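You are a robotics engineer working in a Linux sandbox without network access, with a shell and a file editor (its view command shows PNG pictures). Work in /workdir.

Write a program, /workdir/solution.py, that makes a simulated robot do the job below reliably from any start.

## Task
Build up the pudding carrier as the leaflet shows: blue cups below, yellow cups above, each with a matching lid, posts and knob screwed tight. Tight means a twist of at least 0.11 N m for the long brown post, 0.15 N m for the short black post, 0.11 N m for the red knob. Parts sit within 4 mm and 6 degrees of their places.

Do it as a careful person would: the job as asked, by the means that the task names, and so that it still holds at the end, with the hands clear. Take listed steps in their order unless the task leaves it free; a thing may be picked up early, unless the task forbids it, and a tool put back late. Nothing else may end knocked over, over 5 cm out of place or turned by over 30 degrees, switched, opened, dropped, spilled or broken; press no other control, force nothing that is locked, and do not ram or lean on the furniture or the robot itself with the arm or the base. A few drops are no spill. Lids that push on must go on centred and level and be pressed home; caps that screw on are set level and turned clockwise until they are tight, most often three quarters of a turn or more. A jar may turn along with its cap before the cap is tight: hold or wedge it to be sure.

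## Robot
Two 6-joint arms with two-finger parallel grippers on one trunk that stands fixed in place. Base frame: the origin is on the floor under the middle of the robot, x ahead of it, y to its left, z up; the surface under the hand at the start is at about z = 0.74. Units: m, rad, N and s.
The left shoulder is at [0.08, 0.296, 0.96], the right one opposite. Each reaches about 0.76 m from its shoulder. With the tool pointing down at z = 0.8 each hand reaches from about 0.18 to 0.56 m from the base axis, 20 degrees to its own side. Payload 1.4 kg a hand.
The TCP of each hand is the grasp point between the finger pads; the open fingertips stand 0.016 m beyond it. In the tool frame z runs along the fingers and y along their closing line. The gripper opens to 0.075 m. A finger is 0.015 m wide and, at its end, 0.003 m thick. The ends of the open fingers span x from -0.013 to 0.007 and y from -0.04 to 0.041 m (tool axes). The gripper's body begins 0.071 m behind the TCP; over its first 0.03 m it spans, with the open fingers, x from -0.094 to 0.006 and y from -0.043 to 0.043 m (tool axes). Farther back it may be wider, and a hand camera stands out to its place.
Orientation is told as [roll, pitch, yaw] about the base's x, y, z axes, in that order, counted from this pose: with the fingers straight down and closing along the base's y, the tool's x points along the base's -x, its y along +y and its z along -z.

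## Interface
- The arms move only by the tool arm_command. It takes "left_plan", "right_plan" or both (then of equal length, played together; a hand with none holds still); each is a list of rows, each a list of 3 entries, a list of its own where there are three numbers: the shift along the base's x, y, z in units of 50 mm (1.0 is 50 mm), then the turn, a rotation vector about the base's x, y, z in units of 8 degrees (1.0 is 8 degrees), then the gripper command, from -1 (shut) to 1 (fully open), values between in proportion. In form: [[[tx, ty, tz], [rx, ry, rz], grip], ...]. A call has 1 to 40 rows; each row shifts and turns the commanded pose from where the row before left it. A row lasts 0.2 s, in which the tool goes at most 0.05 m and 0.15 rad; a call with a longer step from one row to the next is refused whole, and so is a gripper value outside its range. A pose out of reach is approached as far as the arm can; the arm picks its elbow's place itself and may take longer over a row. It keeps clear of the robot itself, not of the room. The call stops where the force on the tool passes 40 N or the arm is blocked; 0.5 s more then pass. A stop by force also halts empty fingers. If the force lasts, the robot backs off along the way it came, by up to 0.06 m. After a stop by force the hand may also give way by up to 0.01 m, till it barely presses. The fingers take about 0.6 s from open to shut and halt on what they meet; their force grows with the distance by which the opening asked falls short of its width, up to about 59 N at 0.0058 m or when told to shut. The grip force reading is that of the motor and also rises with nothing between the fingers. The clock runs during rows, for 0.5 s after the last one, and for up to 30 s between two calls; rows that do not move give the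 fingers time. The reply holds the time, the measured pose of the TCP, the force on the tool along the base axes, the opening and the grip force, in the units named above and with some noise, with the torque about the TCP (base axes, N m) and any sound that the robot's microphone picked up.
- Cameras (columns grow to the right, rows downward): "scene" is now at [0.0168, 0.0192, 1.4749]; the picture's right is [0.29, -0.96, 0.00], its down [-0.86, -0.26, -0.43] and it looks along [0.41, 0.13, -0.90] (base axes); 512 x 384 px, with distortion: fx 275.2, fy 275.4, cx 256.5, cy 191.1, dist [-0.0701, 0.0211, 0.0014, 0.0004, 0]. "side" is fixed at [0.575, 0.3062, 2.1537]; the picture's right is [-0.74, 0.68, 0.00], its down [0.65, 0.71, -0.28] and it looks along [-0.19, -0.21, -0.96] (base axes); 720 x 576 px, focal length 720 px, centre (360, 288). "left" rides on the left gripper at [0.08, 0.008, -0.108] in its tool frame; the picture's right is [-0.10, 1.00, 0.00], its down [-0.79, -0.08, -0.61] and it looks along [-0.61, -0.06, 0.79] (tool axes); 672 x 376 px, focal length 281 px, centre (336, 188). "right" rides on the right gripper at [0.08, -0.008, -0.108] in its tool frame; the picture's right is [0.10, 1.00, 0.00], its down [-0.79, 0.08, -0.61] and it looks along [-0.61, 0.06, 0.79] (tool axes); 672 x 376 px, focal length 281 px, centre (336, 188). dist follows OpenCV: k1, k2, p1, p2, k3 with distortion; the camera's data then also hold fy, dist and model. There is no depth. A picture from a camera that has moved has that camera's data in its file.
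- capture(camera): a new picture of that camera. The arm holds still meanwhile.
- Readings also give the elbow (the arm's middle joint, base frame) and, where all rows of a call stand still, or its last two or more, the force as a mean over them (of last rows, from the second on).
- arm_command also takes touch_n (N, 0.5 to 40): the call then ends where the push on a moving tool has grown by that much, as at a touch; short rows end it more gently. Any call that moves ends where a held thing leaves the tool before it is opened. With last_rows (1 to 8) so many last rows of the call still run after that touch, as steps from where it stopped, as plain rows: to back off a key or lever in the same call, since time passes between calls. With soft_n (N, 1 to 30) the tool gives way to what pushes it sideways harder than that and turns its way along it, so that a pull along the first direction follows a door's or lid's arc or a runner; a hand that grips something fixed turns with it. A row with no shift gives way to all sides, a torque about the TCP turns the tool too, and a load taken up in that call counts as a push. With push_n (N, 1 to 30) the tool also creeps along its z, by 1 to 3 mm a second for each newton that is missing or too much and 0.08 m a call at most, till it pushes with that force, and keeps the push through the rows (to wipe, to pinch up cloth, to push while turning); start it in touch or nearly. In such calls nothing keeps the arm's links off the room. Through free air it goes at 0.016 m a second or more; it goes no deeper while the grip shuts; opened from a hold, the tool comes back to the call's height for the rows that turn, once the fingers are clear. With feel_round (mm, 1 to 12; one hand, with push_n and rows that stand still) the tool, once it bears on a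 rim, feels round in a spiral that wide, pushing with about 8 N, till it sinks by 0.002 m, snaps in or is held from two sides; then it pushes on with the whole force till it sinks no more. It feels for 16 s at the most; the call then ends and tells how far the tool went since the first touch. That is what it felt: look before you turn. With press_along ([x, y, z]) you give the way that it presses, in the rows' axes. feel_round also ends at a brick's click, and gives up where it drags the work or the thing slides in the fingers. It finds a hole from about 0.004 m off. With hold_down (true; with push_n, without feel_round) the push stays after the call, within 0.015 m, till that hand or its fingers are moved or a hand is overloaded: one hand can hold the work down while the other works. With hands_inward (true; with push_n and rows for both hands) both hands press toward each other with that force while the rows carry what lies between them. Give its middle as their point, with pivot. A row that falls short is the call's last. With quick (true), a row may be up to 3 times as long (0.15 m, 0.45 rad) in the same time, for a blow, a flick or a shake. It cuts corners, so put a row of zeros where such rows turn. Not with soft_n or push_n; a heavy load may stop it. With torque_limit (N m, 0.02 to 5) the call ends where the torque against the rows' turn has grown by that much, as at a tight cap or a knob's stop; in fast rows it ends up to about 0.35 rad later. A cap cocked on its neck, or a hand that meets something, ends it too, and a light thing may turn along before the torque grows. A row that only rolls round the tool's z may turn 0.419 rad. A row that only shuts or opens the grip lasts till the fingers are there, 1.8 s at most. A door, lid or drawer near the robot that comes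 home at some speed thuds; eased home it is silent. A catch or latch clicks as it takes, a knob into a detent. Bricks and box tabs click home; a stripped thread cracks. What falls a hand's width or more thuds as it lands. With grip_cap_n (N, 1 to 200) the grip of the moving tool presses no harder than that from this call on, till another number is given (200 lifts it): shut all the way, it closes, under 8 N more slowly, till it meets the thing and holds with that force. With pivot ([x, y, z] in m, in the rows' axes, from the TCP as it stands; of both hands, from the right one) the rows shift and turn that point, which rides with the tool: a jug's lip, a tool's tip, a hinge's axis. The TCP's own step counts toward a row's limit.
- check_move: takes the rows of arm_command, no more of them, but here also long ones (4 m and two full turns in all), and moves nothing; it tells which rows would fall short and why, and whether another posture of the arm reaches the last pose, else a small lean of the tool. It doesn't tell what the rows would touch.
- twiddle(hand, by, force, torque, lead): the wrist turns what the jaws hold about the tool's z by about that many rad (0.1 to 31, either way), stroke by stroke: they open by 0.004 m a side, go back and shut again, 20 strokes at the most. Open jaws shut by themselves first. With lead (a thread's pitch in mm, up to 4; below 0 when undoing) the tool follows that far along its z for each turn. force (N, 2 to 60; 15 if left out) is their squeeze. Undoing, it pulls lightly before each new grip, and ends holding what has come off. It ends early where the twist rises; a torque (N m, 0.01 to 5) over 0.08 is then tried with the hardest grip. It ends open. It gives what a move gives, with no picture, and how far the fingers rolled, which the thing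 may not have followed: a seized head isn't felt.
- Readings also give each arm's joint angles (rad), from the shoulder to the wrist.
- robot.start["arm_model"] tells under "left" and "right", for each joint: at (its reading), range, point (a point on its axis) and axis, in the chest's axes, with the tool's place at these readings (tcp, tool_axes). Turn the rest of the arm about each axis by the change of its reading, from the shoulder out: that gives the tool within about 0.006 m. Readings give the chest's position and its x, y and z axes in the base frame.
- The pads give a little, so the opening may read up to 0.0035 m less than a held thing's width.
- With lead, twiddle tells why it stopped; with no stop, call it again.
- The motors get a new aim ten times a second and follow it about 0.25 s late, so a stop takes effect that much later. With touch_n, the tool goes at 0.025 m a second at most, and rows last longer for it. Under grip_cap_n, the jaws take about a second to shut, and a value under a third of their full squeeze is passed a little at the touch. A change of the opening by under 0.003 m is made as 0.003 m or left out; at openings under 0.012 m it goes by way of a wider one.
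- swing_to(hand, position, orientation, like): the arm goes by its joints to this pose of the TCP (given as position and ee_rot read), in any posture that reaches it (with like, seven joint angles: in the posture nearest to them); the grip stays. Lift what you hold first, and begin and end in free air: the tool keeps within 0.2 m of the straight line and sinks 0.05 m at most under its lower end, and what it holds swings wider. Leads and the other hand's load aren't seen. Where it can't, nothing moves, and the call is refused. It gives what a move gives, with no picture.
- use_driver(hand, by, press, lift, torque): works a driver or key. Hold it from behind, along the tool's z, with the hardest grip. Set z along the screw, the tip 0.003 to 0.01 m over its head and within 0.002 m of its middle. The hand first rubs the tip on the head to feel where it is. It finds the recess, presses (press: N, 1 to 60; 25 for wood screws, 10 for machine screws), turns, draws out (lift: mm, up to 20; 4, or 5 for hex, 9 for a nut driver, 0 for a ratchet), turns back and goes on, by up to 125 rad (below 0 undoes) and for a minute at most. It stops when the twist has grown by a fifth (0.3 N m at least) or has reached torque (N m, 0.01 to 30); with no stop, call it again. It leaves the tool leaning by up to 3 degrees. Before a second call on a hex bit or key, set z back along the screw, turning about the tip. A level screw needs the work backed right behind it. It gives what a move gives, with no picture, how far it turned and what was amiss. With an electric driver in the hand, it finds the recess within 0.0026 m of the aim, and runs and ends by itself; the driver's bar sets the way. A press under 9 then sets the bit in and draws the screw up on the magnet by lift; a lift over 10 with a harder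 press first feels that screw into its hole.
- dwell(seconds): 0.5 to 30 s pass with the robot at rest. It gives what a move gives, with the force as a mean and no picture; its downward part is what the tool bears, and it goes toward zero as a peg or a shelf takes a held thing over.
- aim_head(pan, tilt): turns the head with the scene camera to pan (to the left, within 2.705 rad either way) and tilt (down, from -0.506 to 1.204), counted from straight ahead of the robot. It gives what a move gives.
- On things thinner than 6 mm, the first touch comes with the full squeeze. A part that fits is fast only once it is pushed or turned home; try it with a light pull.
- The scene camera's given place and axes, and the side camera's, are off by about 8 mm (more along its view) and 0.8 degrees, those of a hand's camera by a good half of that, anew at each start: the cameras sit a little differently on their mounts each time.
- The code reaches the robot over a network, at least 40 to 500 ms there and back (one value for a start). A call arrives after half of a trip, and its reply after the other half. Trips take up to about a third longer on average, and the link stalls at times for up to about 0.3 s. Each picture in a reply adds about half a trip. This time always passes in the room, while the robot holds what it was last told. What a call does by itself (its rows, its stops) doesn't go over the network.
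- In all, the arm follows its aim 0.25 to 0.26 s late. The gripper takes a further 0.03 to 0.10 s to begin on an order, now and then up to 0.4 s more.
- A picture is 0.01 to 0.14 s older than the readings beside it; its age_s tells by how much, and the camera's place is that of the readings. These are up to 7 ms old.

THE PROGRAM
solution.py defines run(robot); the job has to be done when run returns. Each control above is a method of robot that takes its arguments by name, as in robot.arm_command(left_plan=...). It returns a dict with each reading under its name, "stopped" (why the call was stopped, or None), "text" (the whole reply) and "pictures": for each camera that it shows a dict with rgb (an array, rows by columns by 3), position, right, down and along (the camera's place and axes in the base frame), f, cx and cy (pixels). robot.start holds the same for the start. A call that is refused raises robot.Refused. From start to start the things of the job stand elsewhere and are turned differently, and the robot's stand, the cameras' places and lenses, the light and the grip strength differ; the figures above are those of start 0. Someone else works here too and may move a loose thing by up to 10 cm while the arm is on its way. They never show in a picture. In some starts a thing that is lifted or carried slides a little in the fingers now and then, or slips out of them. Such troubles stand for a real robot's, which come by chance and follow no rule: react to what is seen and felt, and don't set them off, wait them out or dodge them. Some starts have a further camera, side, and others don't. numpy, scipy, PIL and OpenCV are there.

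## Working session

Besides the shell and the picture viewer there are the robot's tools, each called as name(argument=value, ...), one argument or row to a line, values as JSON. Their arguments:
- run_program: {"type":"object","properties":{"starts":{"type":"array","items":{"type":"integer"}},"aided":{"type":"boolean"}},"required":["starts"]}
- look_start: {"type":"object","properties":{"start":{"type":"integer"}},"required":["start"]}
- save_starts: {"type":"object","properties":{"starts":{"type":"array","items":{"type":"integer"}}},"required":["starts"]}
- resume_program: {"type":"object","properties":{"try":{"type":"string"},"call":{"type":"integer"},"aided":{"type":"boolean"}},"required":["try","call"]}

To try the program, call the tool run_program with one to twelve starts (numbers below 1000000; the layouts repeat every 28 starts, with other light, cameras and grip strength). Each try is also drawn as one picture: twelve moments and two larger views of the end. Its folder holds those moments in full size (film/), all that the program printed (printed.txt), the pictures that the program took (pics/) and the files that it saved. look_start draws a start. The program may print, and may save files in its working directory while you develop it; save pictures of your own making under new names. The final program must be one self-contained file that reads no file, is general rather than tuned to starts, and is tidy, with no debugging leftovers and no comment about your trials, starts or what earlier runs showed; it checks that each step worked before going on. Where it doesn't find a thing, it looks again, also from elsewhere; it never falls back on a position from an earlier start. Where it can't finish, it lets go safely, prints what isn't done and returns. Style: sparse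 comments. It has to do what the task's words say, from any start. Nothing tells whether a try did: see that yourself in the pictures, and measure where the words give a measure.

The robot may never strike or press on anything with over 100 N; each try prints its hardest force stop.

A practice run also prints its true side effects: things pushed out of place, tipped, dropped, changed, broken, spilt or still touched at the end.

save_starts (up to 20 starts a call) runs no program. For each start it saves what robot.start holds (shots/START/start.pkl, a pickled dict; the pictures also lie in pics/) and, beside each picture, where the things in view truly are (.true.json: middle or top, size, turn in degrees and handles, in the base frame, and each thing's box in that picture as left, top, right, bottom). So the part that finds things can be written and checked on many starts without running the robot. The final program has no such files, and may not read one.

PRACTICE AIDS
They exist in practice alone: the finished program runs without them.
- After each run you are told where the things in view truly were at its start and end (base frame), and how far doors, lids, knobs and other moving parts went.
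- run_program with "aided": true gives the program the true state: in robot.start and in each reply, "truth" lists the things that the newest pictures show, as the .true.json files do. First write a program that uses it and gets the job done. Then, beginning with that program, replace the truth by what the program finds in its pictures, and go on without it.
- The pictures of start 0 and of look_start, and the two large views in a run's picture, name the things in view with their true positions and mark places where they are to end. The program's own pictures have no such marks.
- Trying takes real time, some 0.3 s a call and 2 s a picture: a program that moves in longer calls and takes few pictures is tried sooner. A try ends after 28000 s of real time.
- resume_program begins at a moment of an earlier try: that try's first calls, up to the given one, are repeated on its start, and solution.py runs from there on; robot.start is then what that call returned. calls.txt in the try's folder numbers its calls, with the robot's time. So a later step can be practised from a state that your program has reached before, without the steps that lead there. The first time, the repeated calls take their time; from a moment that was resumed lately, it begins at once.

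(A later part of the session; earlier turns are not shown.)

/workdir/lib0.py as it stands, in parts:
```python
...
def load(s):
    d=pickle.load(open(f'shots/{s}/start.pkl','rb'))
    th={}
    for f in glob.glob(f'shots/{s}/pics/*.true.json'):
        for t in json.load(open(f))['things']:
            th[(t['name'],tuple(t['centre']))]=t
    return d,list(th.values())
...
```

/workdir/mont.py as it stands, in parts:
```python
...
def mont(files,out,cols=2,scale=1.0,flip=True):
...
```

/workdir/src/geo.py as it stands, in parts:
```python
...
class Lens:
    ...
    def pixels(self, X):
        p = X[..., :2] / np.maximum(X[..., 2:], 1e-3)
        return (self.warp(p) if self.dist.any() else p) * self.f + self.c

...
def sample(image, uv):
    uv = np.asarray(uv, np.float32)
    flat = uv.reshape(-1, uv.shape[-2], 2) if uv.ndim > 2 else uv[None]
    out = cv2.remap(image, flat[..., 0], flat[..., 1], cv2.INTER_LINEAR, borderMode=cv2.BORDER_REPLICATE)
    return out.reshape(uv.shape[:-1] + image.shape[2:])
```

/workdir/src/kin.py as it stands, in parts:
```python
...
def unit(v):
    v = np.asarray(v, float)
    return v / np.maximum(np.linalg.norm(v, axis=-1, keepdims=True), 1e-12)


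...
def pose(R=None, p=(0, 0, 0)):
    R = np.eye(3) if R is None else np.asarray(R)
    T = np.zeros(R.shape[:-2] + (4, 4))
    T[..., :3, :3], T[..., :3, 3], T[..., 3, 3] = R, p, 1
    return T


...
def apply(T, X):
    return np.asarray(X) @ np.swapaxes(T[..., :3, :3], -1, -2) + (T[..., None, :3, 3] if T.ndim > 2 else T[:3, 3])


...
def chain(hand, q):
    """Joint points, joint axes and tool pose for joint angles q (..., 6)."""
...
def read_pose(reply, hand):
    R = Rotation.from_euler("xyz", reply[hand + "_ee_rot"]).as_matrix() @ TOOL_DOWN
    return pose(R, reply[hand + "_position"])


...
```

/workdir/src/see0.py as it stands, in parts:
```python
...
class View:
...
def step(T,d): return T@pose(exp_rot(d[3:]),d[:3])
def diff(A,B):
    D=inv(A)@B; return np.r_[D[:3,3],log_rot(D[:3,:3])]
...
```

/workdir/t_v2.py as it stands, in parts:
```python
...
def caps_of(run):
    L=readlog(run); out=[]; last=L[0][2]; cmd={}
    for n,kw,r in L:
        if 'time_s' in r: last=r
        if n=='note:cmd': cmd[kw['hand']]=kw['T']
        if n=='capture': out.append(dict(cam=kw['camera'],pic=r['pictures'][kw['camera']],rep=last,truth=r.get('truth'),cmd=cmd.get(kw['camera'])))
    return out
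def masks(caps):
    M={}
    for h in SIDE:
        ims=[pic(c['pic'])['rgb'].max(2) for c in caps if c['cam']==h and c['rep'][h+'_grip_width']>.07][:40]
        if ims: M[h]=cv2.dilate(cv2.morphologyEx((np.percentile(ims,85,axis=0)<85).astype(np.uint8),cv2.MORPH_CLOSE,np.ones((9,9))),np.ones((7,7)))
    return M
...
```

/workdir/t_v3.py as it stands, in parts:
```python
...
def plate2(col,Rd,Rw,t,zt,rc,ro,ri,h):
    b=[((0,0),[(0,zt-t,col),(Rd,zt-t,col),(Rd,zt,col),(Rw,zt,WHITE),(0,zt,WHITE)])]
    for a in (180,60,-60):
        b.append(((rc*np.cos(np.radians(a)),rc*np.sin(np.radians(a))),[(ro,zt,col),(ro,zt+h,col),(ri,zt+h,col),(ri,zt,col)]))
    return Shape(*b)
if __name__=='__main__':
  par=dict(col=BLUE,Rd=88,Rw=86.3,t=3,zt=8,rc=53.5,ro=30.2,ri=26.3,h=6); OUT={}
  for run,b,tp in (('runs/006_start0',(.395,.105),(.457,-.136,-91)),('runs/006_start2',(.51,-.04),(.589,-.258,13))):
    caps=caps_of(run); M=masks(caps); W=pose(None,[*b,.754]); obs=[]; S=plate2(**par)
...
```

```bash
cd /workdir; cat > t_cal4.py <<'E'
from t_v3 import *
from t_cal3h import *
F=pickle.load(open('v/basefits.pkl','rb'))
par=dict(col=BLUE,Rd=88.8,Rw=87,t=2.5,zt=8,rc=54,ro=30.5,ri=26.5,h=6.05); S=plate2(**par)
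D=pickle.load(open('v/cal.pkl','rb')); CAL={}; np.set_printoptions(precision=1,suppress=True,linewidth=190)
for (run,h),rows in D.items():
    caps=caps_of(run); M=masks(caps)
    for r in rows:
        T=r['T'].copy(); T[:3,3]*=1.009
        o=fit(View(pic(caps[r['i']]['pic']),M[h]),S,T,[.02]*3+[.1]*3,(2,2)); r['T'],r['H']=o[:2]
    for use in (['off','g','bl','mount','root','e','len'],['off','g','bl','mount','root','e']):
        X,Mn=calib(run,h,rows,use); print(run,h,{k:str(v*1000) for k,v in X.items()})
    CAL[run,h]=X,Mn
    print((Mn[:3]*1e3).round(1).tolist())
pickle.dump(CAL,open('v/CAL.pkl','wb'))
E
cat > t_cal3h.py <<'E'
from t_v3 import *
def grav(h,q):
    P,A,T=chain(h,q)
    coms=[(P[1]+P[2])/2,(P[2]+P[3])/2,(P[3]+P[4])/2,P[4]+.06*T[:3,2]]; m=[1.4,1.0,.5,.9]; first=[1,2,3,5]
    return np.array([sum(mi*np.cross(c-P[j],[0,0,-9.81])@A[j] for c,mi,f in zip(coms,m,first) if f>=j) for j in range(6)])
blocks=dict(off=[.03]*6,g=[1e-5,.003,.003,.01,.01,.01],bl=[.002]*6,mount=[.004]*3+[.008]*3,root=[.008]*3+[.01]*3,len=[.002]*3,e=[.003]*6)
def tool(h,X,q,sg=0,e=0):
    root=pose(None,[.06,.3*SIDE[h],.96]); f=dict(off=1,g=grav(h,q),bl=sg,e=e*100)
    P,A,T=chain(h,q+sum(X[k]*f[k] for k in X if k in f))
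    if 'len' in X: T[:3,3]+=X['len']@unit(np.diff(P[1:5],axis=0))
    return step(root,X['root'])@inv(root)@T
def calib(run,h,rows,use):
    Mn=np.mean([inv(r['R'])@r['C'] for r in rows],0); U,_,V=np.linalg.svd(Mn[:3,:3]); Mn[:3,:3]=U@V
    for r in rows:
        r['qi']=ik(h,r['C']@inv(Mn))[0]
        r['L']=np.linalg.cholesky(np.linalg.inv(np.linalg.inv(r['H']/4)+np.diag([.0003]*3+[.002]*3)**2)).T
    W=pose(None,[.392,.098,.762] if run[-1]=='0' else [.527,-.002,.762])
    sig=np.concatenate([blocks[k] for k in use]); split=lambda x:dict(zip(use,np.split(x*sig,np.cumsum([len(blocks[k]) for k in use]))))
    def res(x):
        X=split(x)
        return np.r_[np.concatenate([r['L']@diff(r['T'],inv(step(tool(h,X,r['qi'],r['sg'],r['qc']-r['q'])@Mn,X['mount']))@W) for r in rows]),x]
    x=np.zeros(len(sig))
    for it in range(4):
        r=res(x); J=np.stack([(res(x+1e-3*e)-r)/1e-3 for e in np.eye(len(x))],1); w=1/np.sqrt(1+(r/2)**2) if it>1 else 1+0*r; w[-len(x):]=1
        x-=np.linalg.solve(J.T@(w[:,None]*J),J.T@(w*r))
    return split(x),Mn
E
python3 t_cal4.py; cat > t_hand.py <<'E'
from t_cal3h import *
CAL=pickle.load(open('v/CAL.pkl','rb')); caps=caps_of('runs/007_start0')
def poses(c,h):
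    X,Mn=CAL['runs/006_start0',h]; T=tool(h,X,ik(h,read_pose(c['rep'],h))[0]); return T,step(T@Mn,X['mount'])
def rect(c,ax,const,lo,hi,z0,z1,s=3.2):
    p=pic(c['pic']); T=inv(poses(c,'left')[1])@poses(c,'right')[0]
    a,z=np.meshgrid(np.arange(lo,hi,1/s),np.arange(z0,z1,1/s)); X=np.zeros(a.shape+(3,)); X[...,ax]=a; X[...,1-ax]=const; X[...,2]=z
    im=sample((255*(p['rgb'][...,::-1]/255.)**.45).astype(np.uint8),Lens(p).pixels(apply(T,X.reshape(-1,3)/1000)).reshape(a.shape+(2,))).copy()
    for v in range(lo,hi,10):
        for w in range(z0,z1,10): cv2.circle(im,(int((v-lo)*s),int((w-z0)*s)),1,(0,255,255) if v%50 and w%50 else (0,0,255),-1)
        if v%20==0: cv2.putText(im,str(v),(int((v-lo)*s)-8,12),0,.35,(0,255,0))
    for w in range(z0,z1,20): cv2.putText(im,str(w),(0,int((w-z0)*s)+4),0,.35,(0,255,0))
    print('eye in tool',inv(T)[:3,3]); return im
if __name__=='__main__':
    L=[c for c in caps if c['cam']=='left']
    mont([rect(L[7],0,0,-120,110,-200,30),rect(L[1],0,0,-120,110,-280,-50),rect(L[5],1,-5,-110,110,-150,30),rect(L[6],1,-5,-110,110,-150,30)],'v/a.png',2,1,False)
E
python3 t_hand.py
```

```text
runs/006_start0 left {'off': '[  0.9  -7.4  -1.6 -34.7  -5.2  27.4]', 'g': '[0.  0.7 0.1 6.8 9.2 0. ]', 'bl': '[-1.2 -0.2 -0.3 -0.3 -0.8 -0.2]', 'mount': '[-4.   2.  -1.8 -2.7 -2.3 -1.7]', 'root': '[ 4.6 -0.5  2.5  1.5 -0.2  0.1]', 'e': '[-2.7 -0.3 -0.  -0.  -0.3 -0.2]', 'len': '[-0.2 -0.5 -0.3]'}
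runs/006_start0 left {'off': '[  1.   -9.2  -1.3 -35.3  -5.1  27.3]', 'g': '[ 0.   0.9  0.5  7.2 10.2  0. ]', 'bl': '[-1.3 -0.2 -0.3 -0.3 -0.8 -0.1]', 'mount': '[-4.   1.9 -1.6 -2.6 -2.3 -1.7]', 'root': '[ 4.4 -0.4  2.9  1.2 -0.7  0.1]', 'e': '[-2.7 -0.3 -0.   0.  -0.3 -0.2]'}
[[-97.5, -787.0, -609.2, 79.8], [995.2, -77.2, -59.5, 7.8], [-0.2, -612.1, 790.8, -108.1]]
runs/006_start0 right {'off': '[  0.9 -11.1   7.2 -85.3 -13.   10.8]', 'g': '[ 0.   0.9 -0.7  6.1 13.2  0. ]', 'bl': '[-1.   0.  -0.1 -0.  -0.6 -0.7]', 'mount': '[ 2.9  0.2  2.1 -6.5  4.7  0.9]', 'root': '[-7.9  1.   2.7  6.3 -9.9  0.1]', 'e': '[-4.1 -0.3 -0.1  0.2 -0.8 -0.1]', 'len': '[ 0.2 -1.1  1.4]'}
runs/006_start0 right {'off': '[  1.1 -12.6   6.7 -85.2 -13.1  10.5]', 'g': '[ 0.   1.2 -0.4  4.6 15.2  0. ]', 'bl': '[-1.   0.   0.   0.  -0.5 -0.8]', 'mount': '[ 2.8 -0.   2.5 -6.3  4.8  1. ]', 'root': '[ -8.2   0.5   2.    7.1 -10.9   0.1]', 'e': '[-4.1 -0.3 -0.2  0.2 -0.9  0. ]'}
[[97.4, -787.0, -609.2, 80.2], [995.2, 76.9, 59.7, -8.4], [-0.1, -612.1, 790.8, -107.5]]
runs/006_start2 left {'off': '[  2.7   8.6  -1.   22.8 -18.9   3.9]', 'g': '[ 0.   0.7 -0.5  5.8  8.4  0. ]', 'bl': '[-0.6  0.1 -0.4 -0.7 -1.  -0.7]', 'mount': '[ 0.8  1.  -7.7 -1.9 -1.4 -2. ]', 'root': '[  2.8   0.8   0.7   2.2 -14.9   0.3]', 'e': '[-5.5 -0.7 -0.3 -0.2 -1.1 -0.2]', 'len': '[-0.   0.3 -0.2]'}
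runs/006_start2 left {'off': '[  2.7   8.7  -0.5  22.6 -19.    3.9]', 'g': '[ 0.   0.6 -0.7  6.1  8.1  0. ]', 'bl': '[-0.6  0.1 -0.4 -0.7 -1.  -0.7]', 'mount': '[ 0.8  1.  -7.8 -2.1 -1.4 -2. ]', 'root': '[  2.9   0.7   0.8   2.6 -14.4   0.3]', 'e': '[-5.5 -0.7 -0.3 -0.2 -1.1 -0.3]'}
[[-97.0, -788.1, -607.9, 79.7], [995.3, -76.8, -59.3, 7.7], [0.1, -610.8, 791.8, -108.3]]
runs/006_start2 right {'off': '[  3.6   3.2   7.6 -30.7  -9.9  23.5]', 'g': '[0.  0.5 0.4 3.  5.1 0. ]', 'bl': '[-1.  -0.1  0.2  0.  -0.1 -0.4]', 'mount': '[ 2.   0.8 -3.3 -2.8  2.7 -1.2]', 'root': '[ -5.3  -1.9   4.3  -3.4 -12.    0.4]', 'e': '[-4.6 -0.3 -0.2 -0.5 -1.4 -0.8]', 'len': '[-0.1 -1.3  0.5]'}
runs/006_start2 right {'off': '[  3.4   2.5   7.1 -30.  -10.1  23.7]', 'g': '[0.  0.7 0.7 2.7 7.6 0. ]', 'bl': '[-1.  -0.1  0.1  0.  -0.2 -0.4]', 'mount': '[ 2.   0.4 -2.7 -2.6  2.7 -1.3]', 'root': '[ -6.3  -2.3   4.2  -1.8 -14.1   0.4]', 'e': '[-4.6 -0.3 -0.2 -0.4 -1.3 -0.5]'}
[[97.0, -787.7, -608.3, 80.0], [995.3, 76.4, 59.9, -6.9], [-0.7, -611.3, 791.4, -106.9]]
eye in tool [ 0.02241868  0.28587148 -0.09275532]
eye in tool [ 0.03111739  0.35287273 -0.1206575 ]
eye in tool [-0.28379779  0.02947231 -0.09361849]
eye in tool [-0.28410635  0.02754242 -0.09458784]
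```

View /workdir/v/a.png

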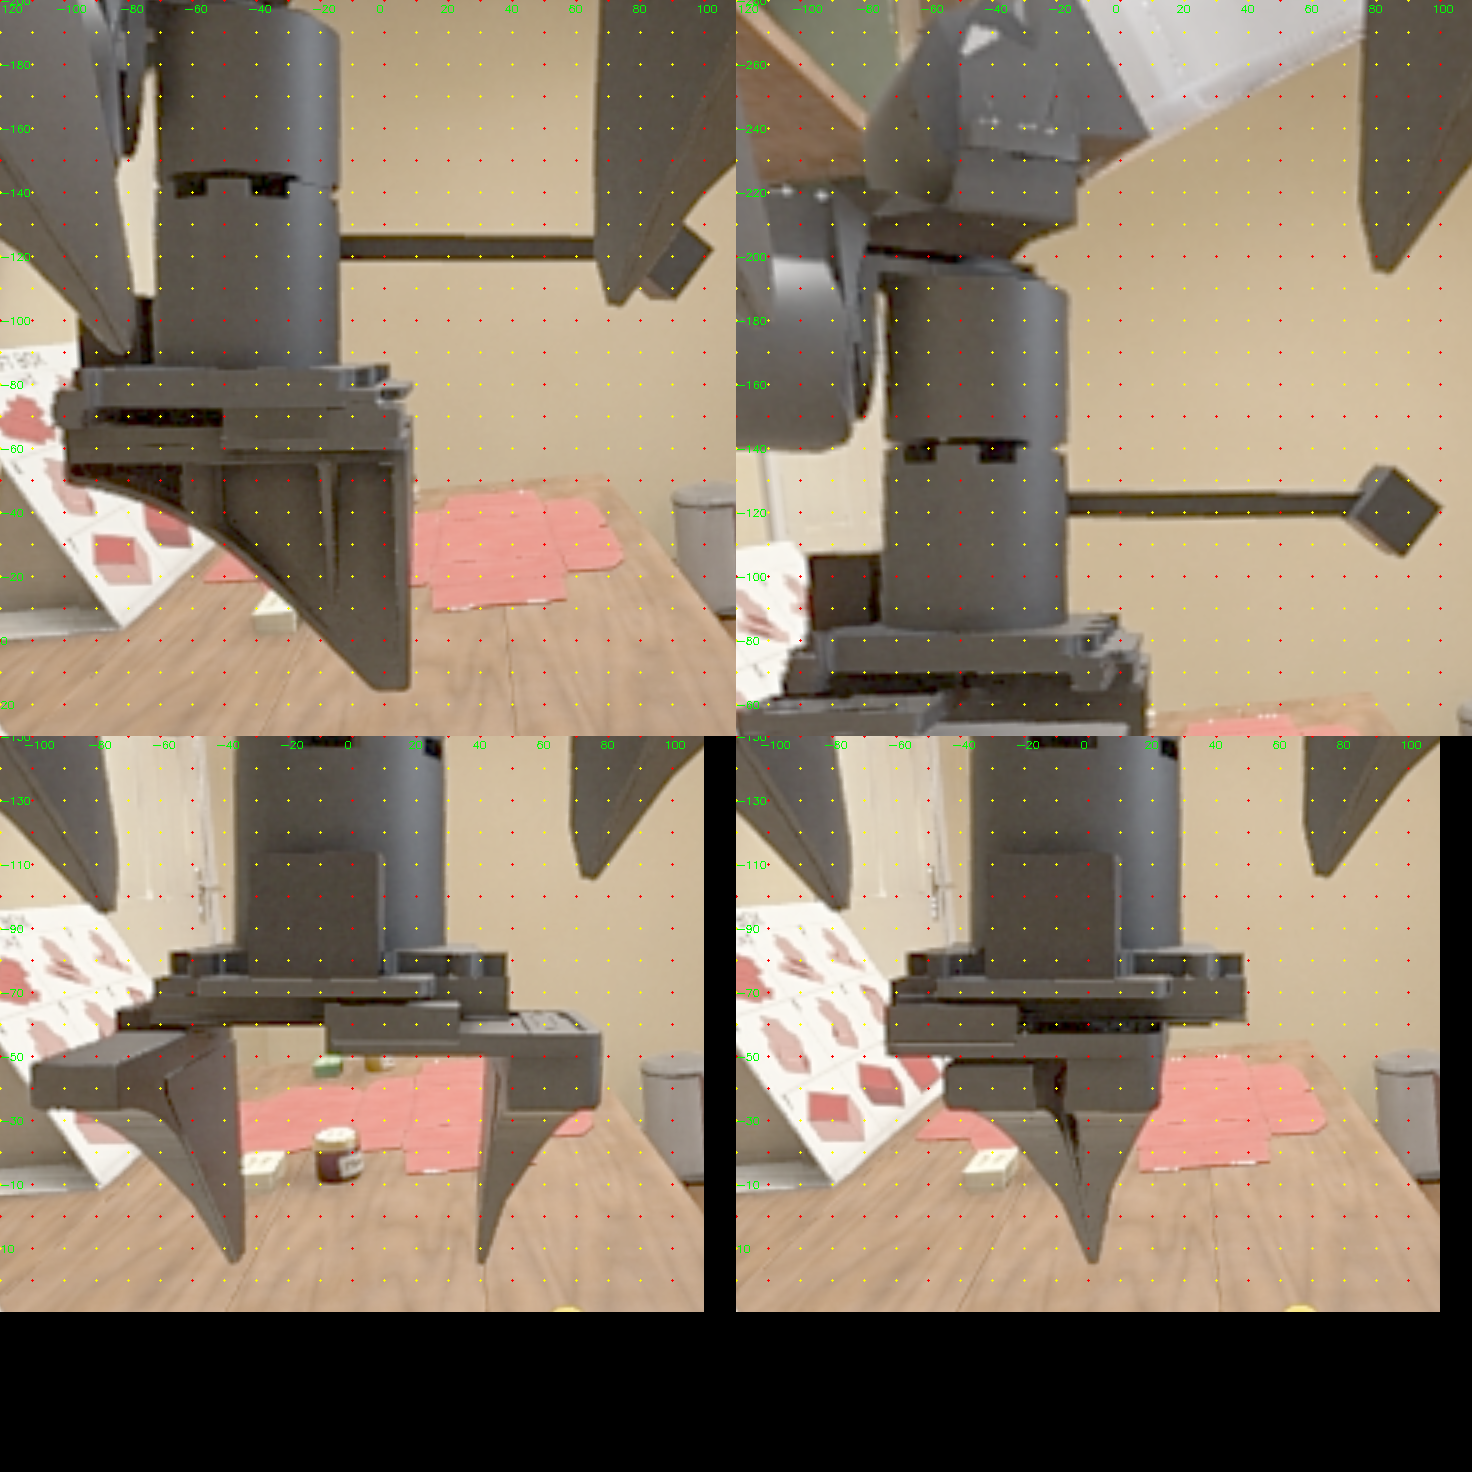

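```bash
cd /workdir && ls -la . src v runs && wc -l src/*.py *.py
```

```text
.:
total 116
drwxr-xr-x  8 agent agent 4096 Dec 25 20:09 .
drwxr-xr-x 22 root  root  4096 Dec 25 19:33 ..
-rw-r--r--  1 agent agent  295 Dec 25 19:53 crop.py
-rw-r--r--  1 agent agent  969 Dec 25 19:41 lib0.py
-rw-r--r--  1 agent agent  830 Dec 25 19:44 mont.py
drwxr-xr-x  2 agent agent 4096 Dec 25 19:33 pics
drwxr-xr-x  8 agent agent 4096 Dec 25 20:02 runs
drwxr-xr-x 34 agent agent 4096 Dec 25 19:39 shots
-rw-r--r--  1 agent agent 2330 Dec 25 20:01 solution.py
drwxr-xr-x  3 agent agent 4096 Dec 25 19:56 src
drwxr-xr-x  3 agent agent 4096 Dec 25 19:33 start0
-rw-r--r--  1 agent agent  922 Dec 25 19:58 t_cal.py
-rw-r--r--  1 agent agent 1920 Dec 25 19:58 t_cal2.py
-rw-r--r--  1 agent agent 2486 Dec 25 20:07 t_cal3.py
-rw-r--r--  1 agent agent 1647 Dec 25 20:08 t_cal3h.py
-rw-r--r--  1 agent agent  790 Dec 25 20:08 t_cal4.py
-rw-r--r--  1 agent agent 1607 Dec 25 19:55 t_col.py
-rw-r--r--  1 agent agent 1079 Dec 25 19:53 t_fr.py
-rw-r--r--  1 agent agent 1213 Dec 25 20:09 t_hand.py
-rw-r--r--  1 agent agent  570 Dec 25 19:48 t_kin.py
-rw-r--r--  1 agent agent 1750 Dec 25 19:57 t_shapefit.py
-rw-r--r--  1 agent agent  380 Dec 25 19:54 t_shapes.py
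-rw-r--r--  1 agent agent  529 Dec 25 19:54 t_v1.py
-rw-r--r--  1 agent agent 1490 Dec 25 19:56 t_v2.py
-rw-r--r--  1 agent agent 1659 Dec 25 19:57 t_v3.py
-rw-r--r--  1 agent agent  604 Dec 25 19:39 tools_dump.py
-rw-r--r--  1 agent agent  879 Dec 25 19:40 tools_dump2.py
drwxr-xr-x  2 agent agent 4096 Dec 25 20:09 v

runs:
total 32
drwxr-xr-x 8 agent agent 4096 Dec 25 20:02 .
drwxr-xr-x 8 agent agent 4096 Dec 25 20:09 ..
drwxr-xr-x 3 agent agent 4096 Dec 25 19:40 003_start1
drwxr-xr-x 4 agent agent 4096 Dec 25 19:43 004_start0
drwxr-xr-x 4 agent agent 4096 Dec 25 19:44 005_start0
drwxr-xr-x 4 agent agent 4096 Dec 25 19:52 006_start0
drwxr-xr-x 4 agent agent 4096 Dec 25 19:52 006_start2
drwxr-xr-x 4 agent agent 4096 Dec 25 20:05 007_start0

src:
total 44
drwxr-xr-x 3 agent agent 4096 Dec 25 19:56 .
drwxr-xr-x 8 agent agent 4096 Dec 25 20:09 ..
drwxr-xr-x 2 agent agent 4096 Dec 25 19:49 __pycache__
-rw-r--r-- 1 agent agent  980 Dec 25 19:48 devlog.py
-rw-r--r-- 1 agent agent 1332 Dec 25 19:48 exp0.py
-rw-r--r-- 1 agent agent 6408 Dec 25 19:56 geo.py
-rw-r--r-- 1 agent agent 4255 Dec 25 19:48 kin.py
-rw-r--r-- 1 agent agent 5210 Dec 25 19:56 see0.py

v:
total 27768
drwxr-xr-x 2 agent agent    4096 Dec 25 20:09 .
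drwxr-xr-x 8 agent agent    4096 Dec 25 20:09 ..
-rw-r--r-- 1 agent agent    2795 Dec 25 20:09 CAL.pkl
-rw-r--r-- 1 agent agent 1787565 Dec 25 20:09 a.png
-rw-r--r-- 1 agent agent  958183 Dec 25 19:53 b.png
-rw-r--r-- 1 agent agent   30998 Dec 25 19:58 basefits.pkl
-rw-r--r-- 1 agent agent 2307808 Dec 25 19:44 c.png
-rw-r--r-- 1 agent agent  199382 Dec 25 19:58 cal.pkl
-rw-r--r-- 1 agent agent 2721948 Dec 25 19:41 o16.png
-rw-r--r-- 1 agent agent 2697659 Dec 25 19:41 o4.png
-rw-r--r-- 1 agent agent 2571441 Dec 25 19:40 side0.png
-rw-r--r-- 1 agent agent 2583189 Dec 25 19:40 side12.png
-rw-r--r-- 1 agent agent 2545056 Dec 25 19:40 side16.png
-rw-r--r-- 1 agent agent 2591935 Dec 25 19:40 side20.png
-rw-r--r-- 1 agent agent 2487165 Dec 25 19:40 side24.png
-rw-r--r-- 1 agent agent 2456751 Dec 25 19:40 side4.png
-rw-r--r-- 1 agent agent 2459466 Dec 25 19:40 side8.png
   26 src/devlog.py
   28 src/exp0.py
  130 src/geo.py
  123 src/kin.py
   94 src/see0.py
    6 crop.py
   21 lib0.py
   15 mont.py
   45 solution.py
   20 t_cal.py
   28 t_cal2.py
   35 t_cal3.py
   26 t_cal3h.py
   15 t_cal4.py
   28 t_col.py
   21 t_fr.py
   16 t_hand.py
   11 t_kin.py
   32 t_shapefit.py
    7 t_shapes.py
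   14 t_v1.py
   32 t_v2.py
   29 t_v3.py
   10 tools_dump.py
   15 tools_dump2.py
  827 total
```

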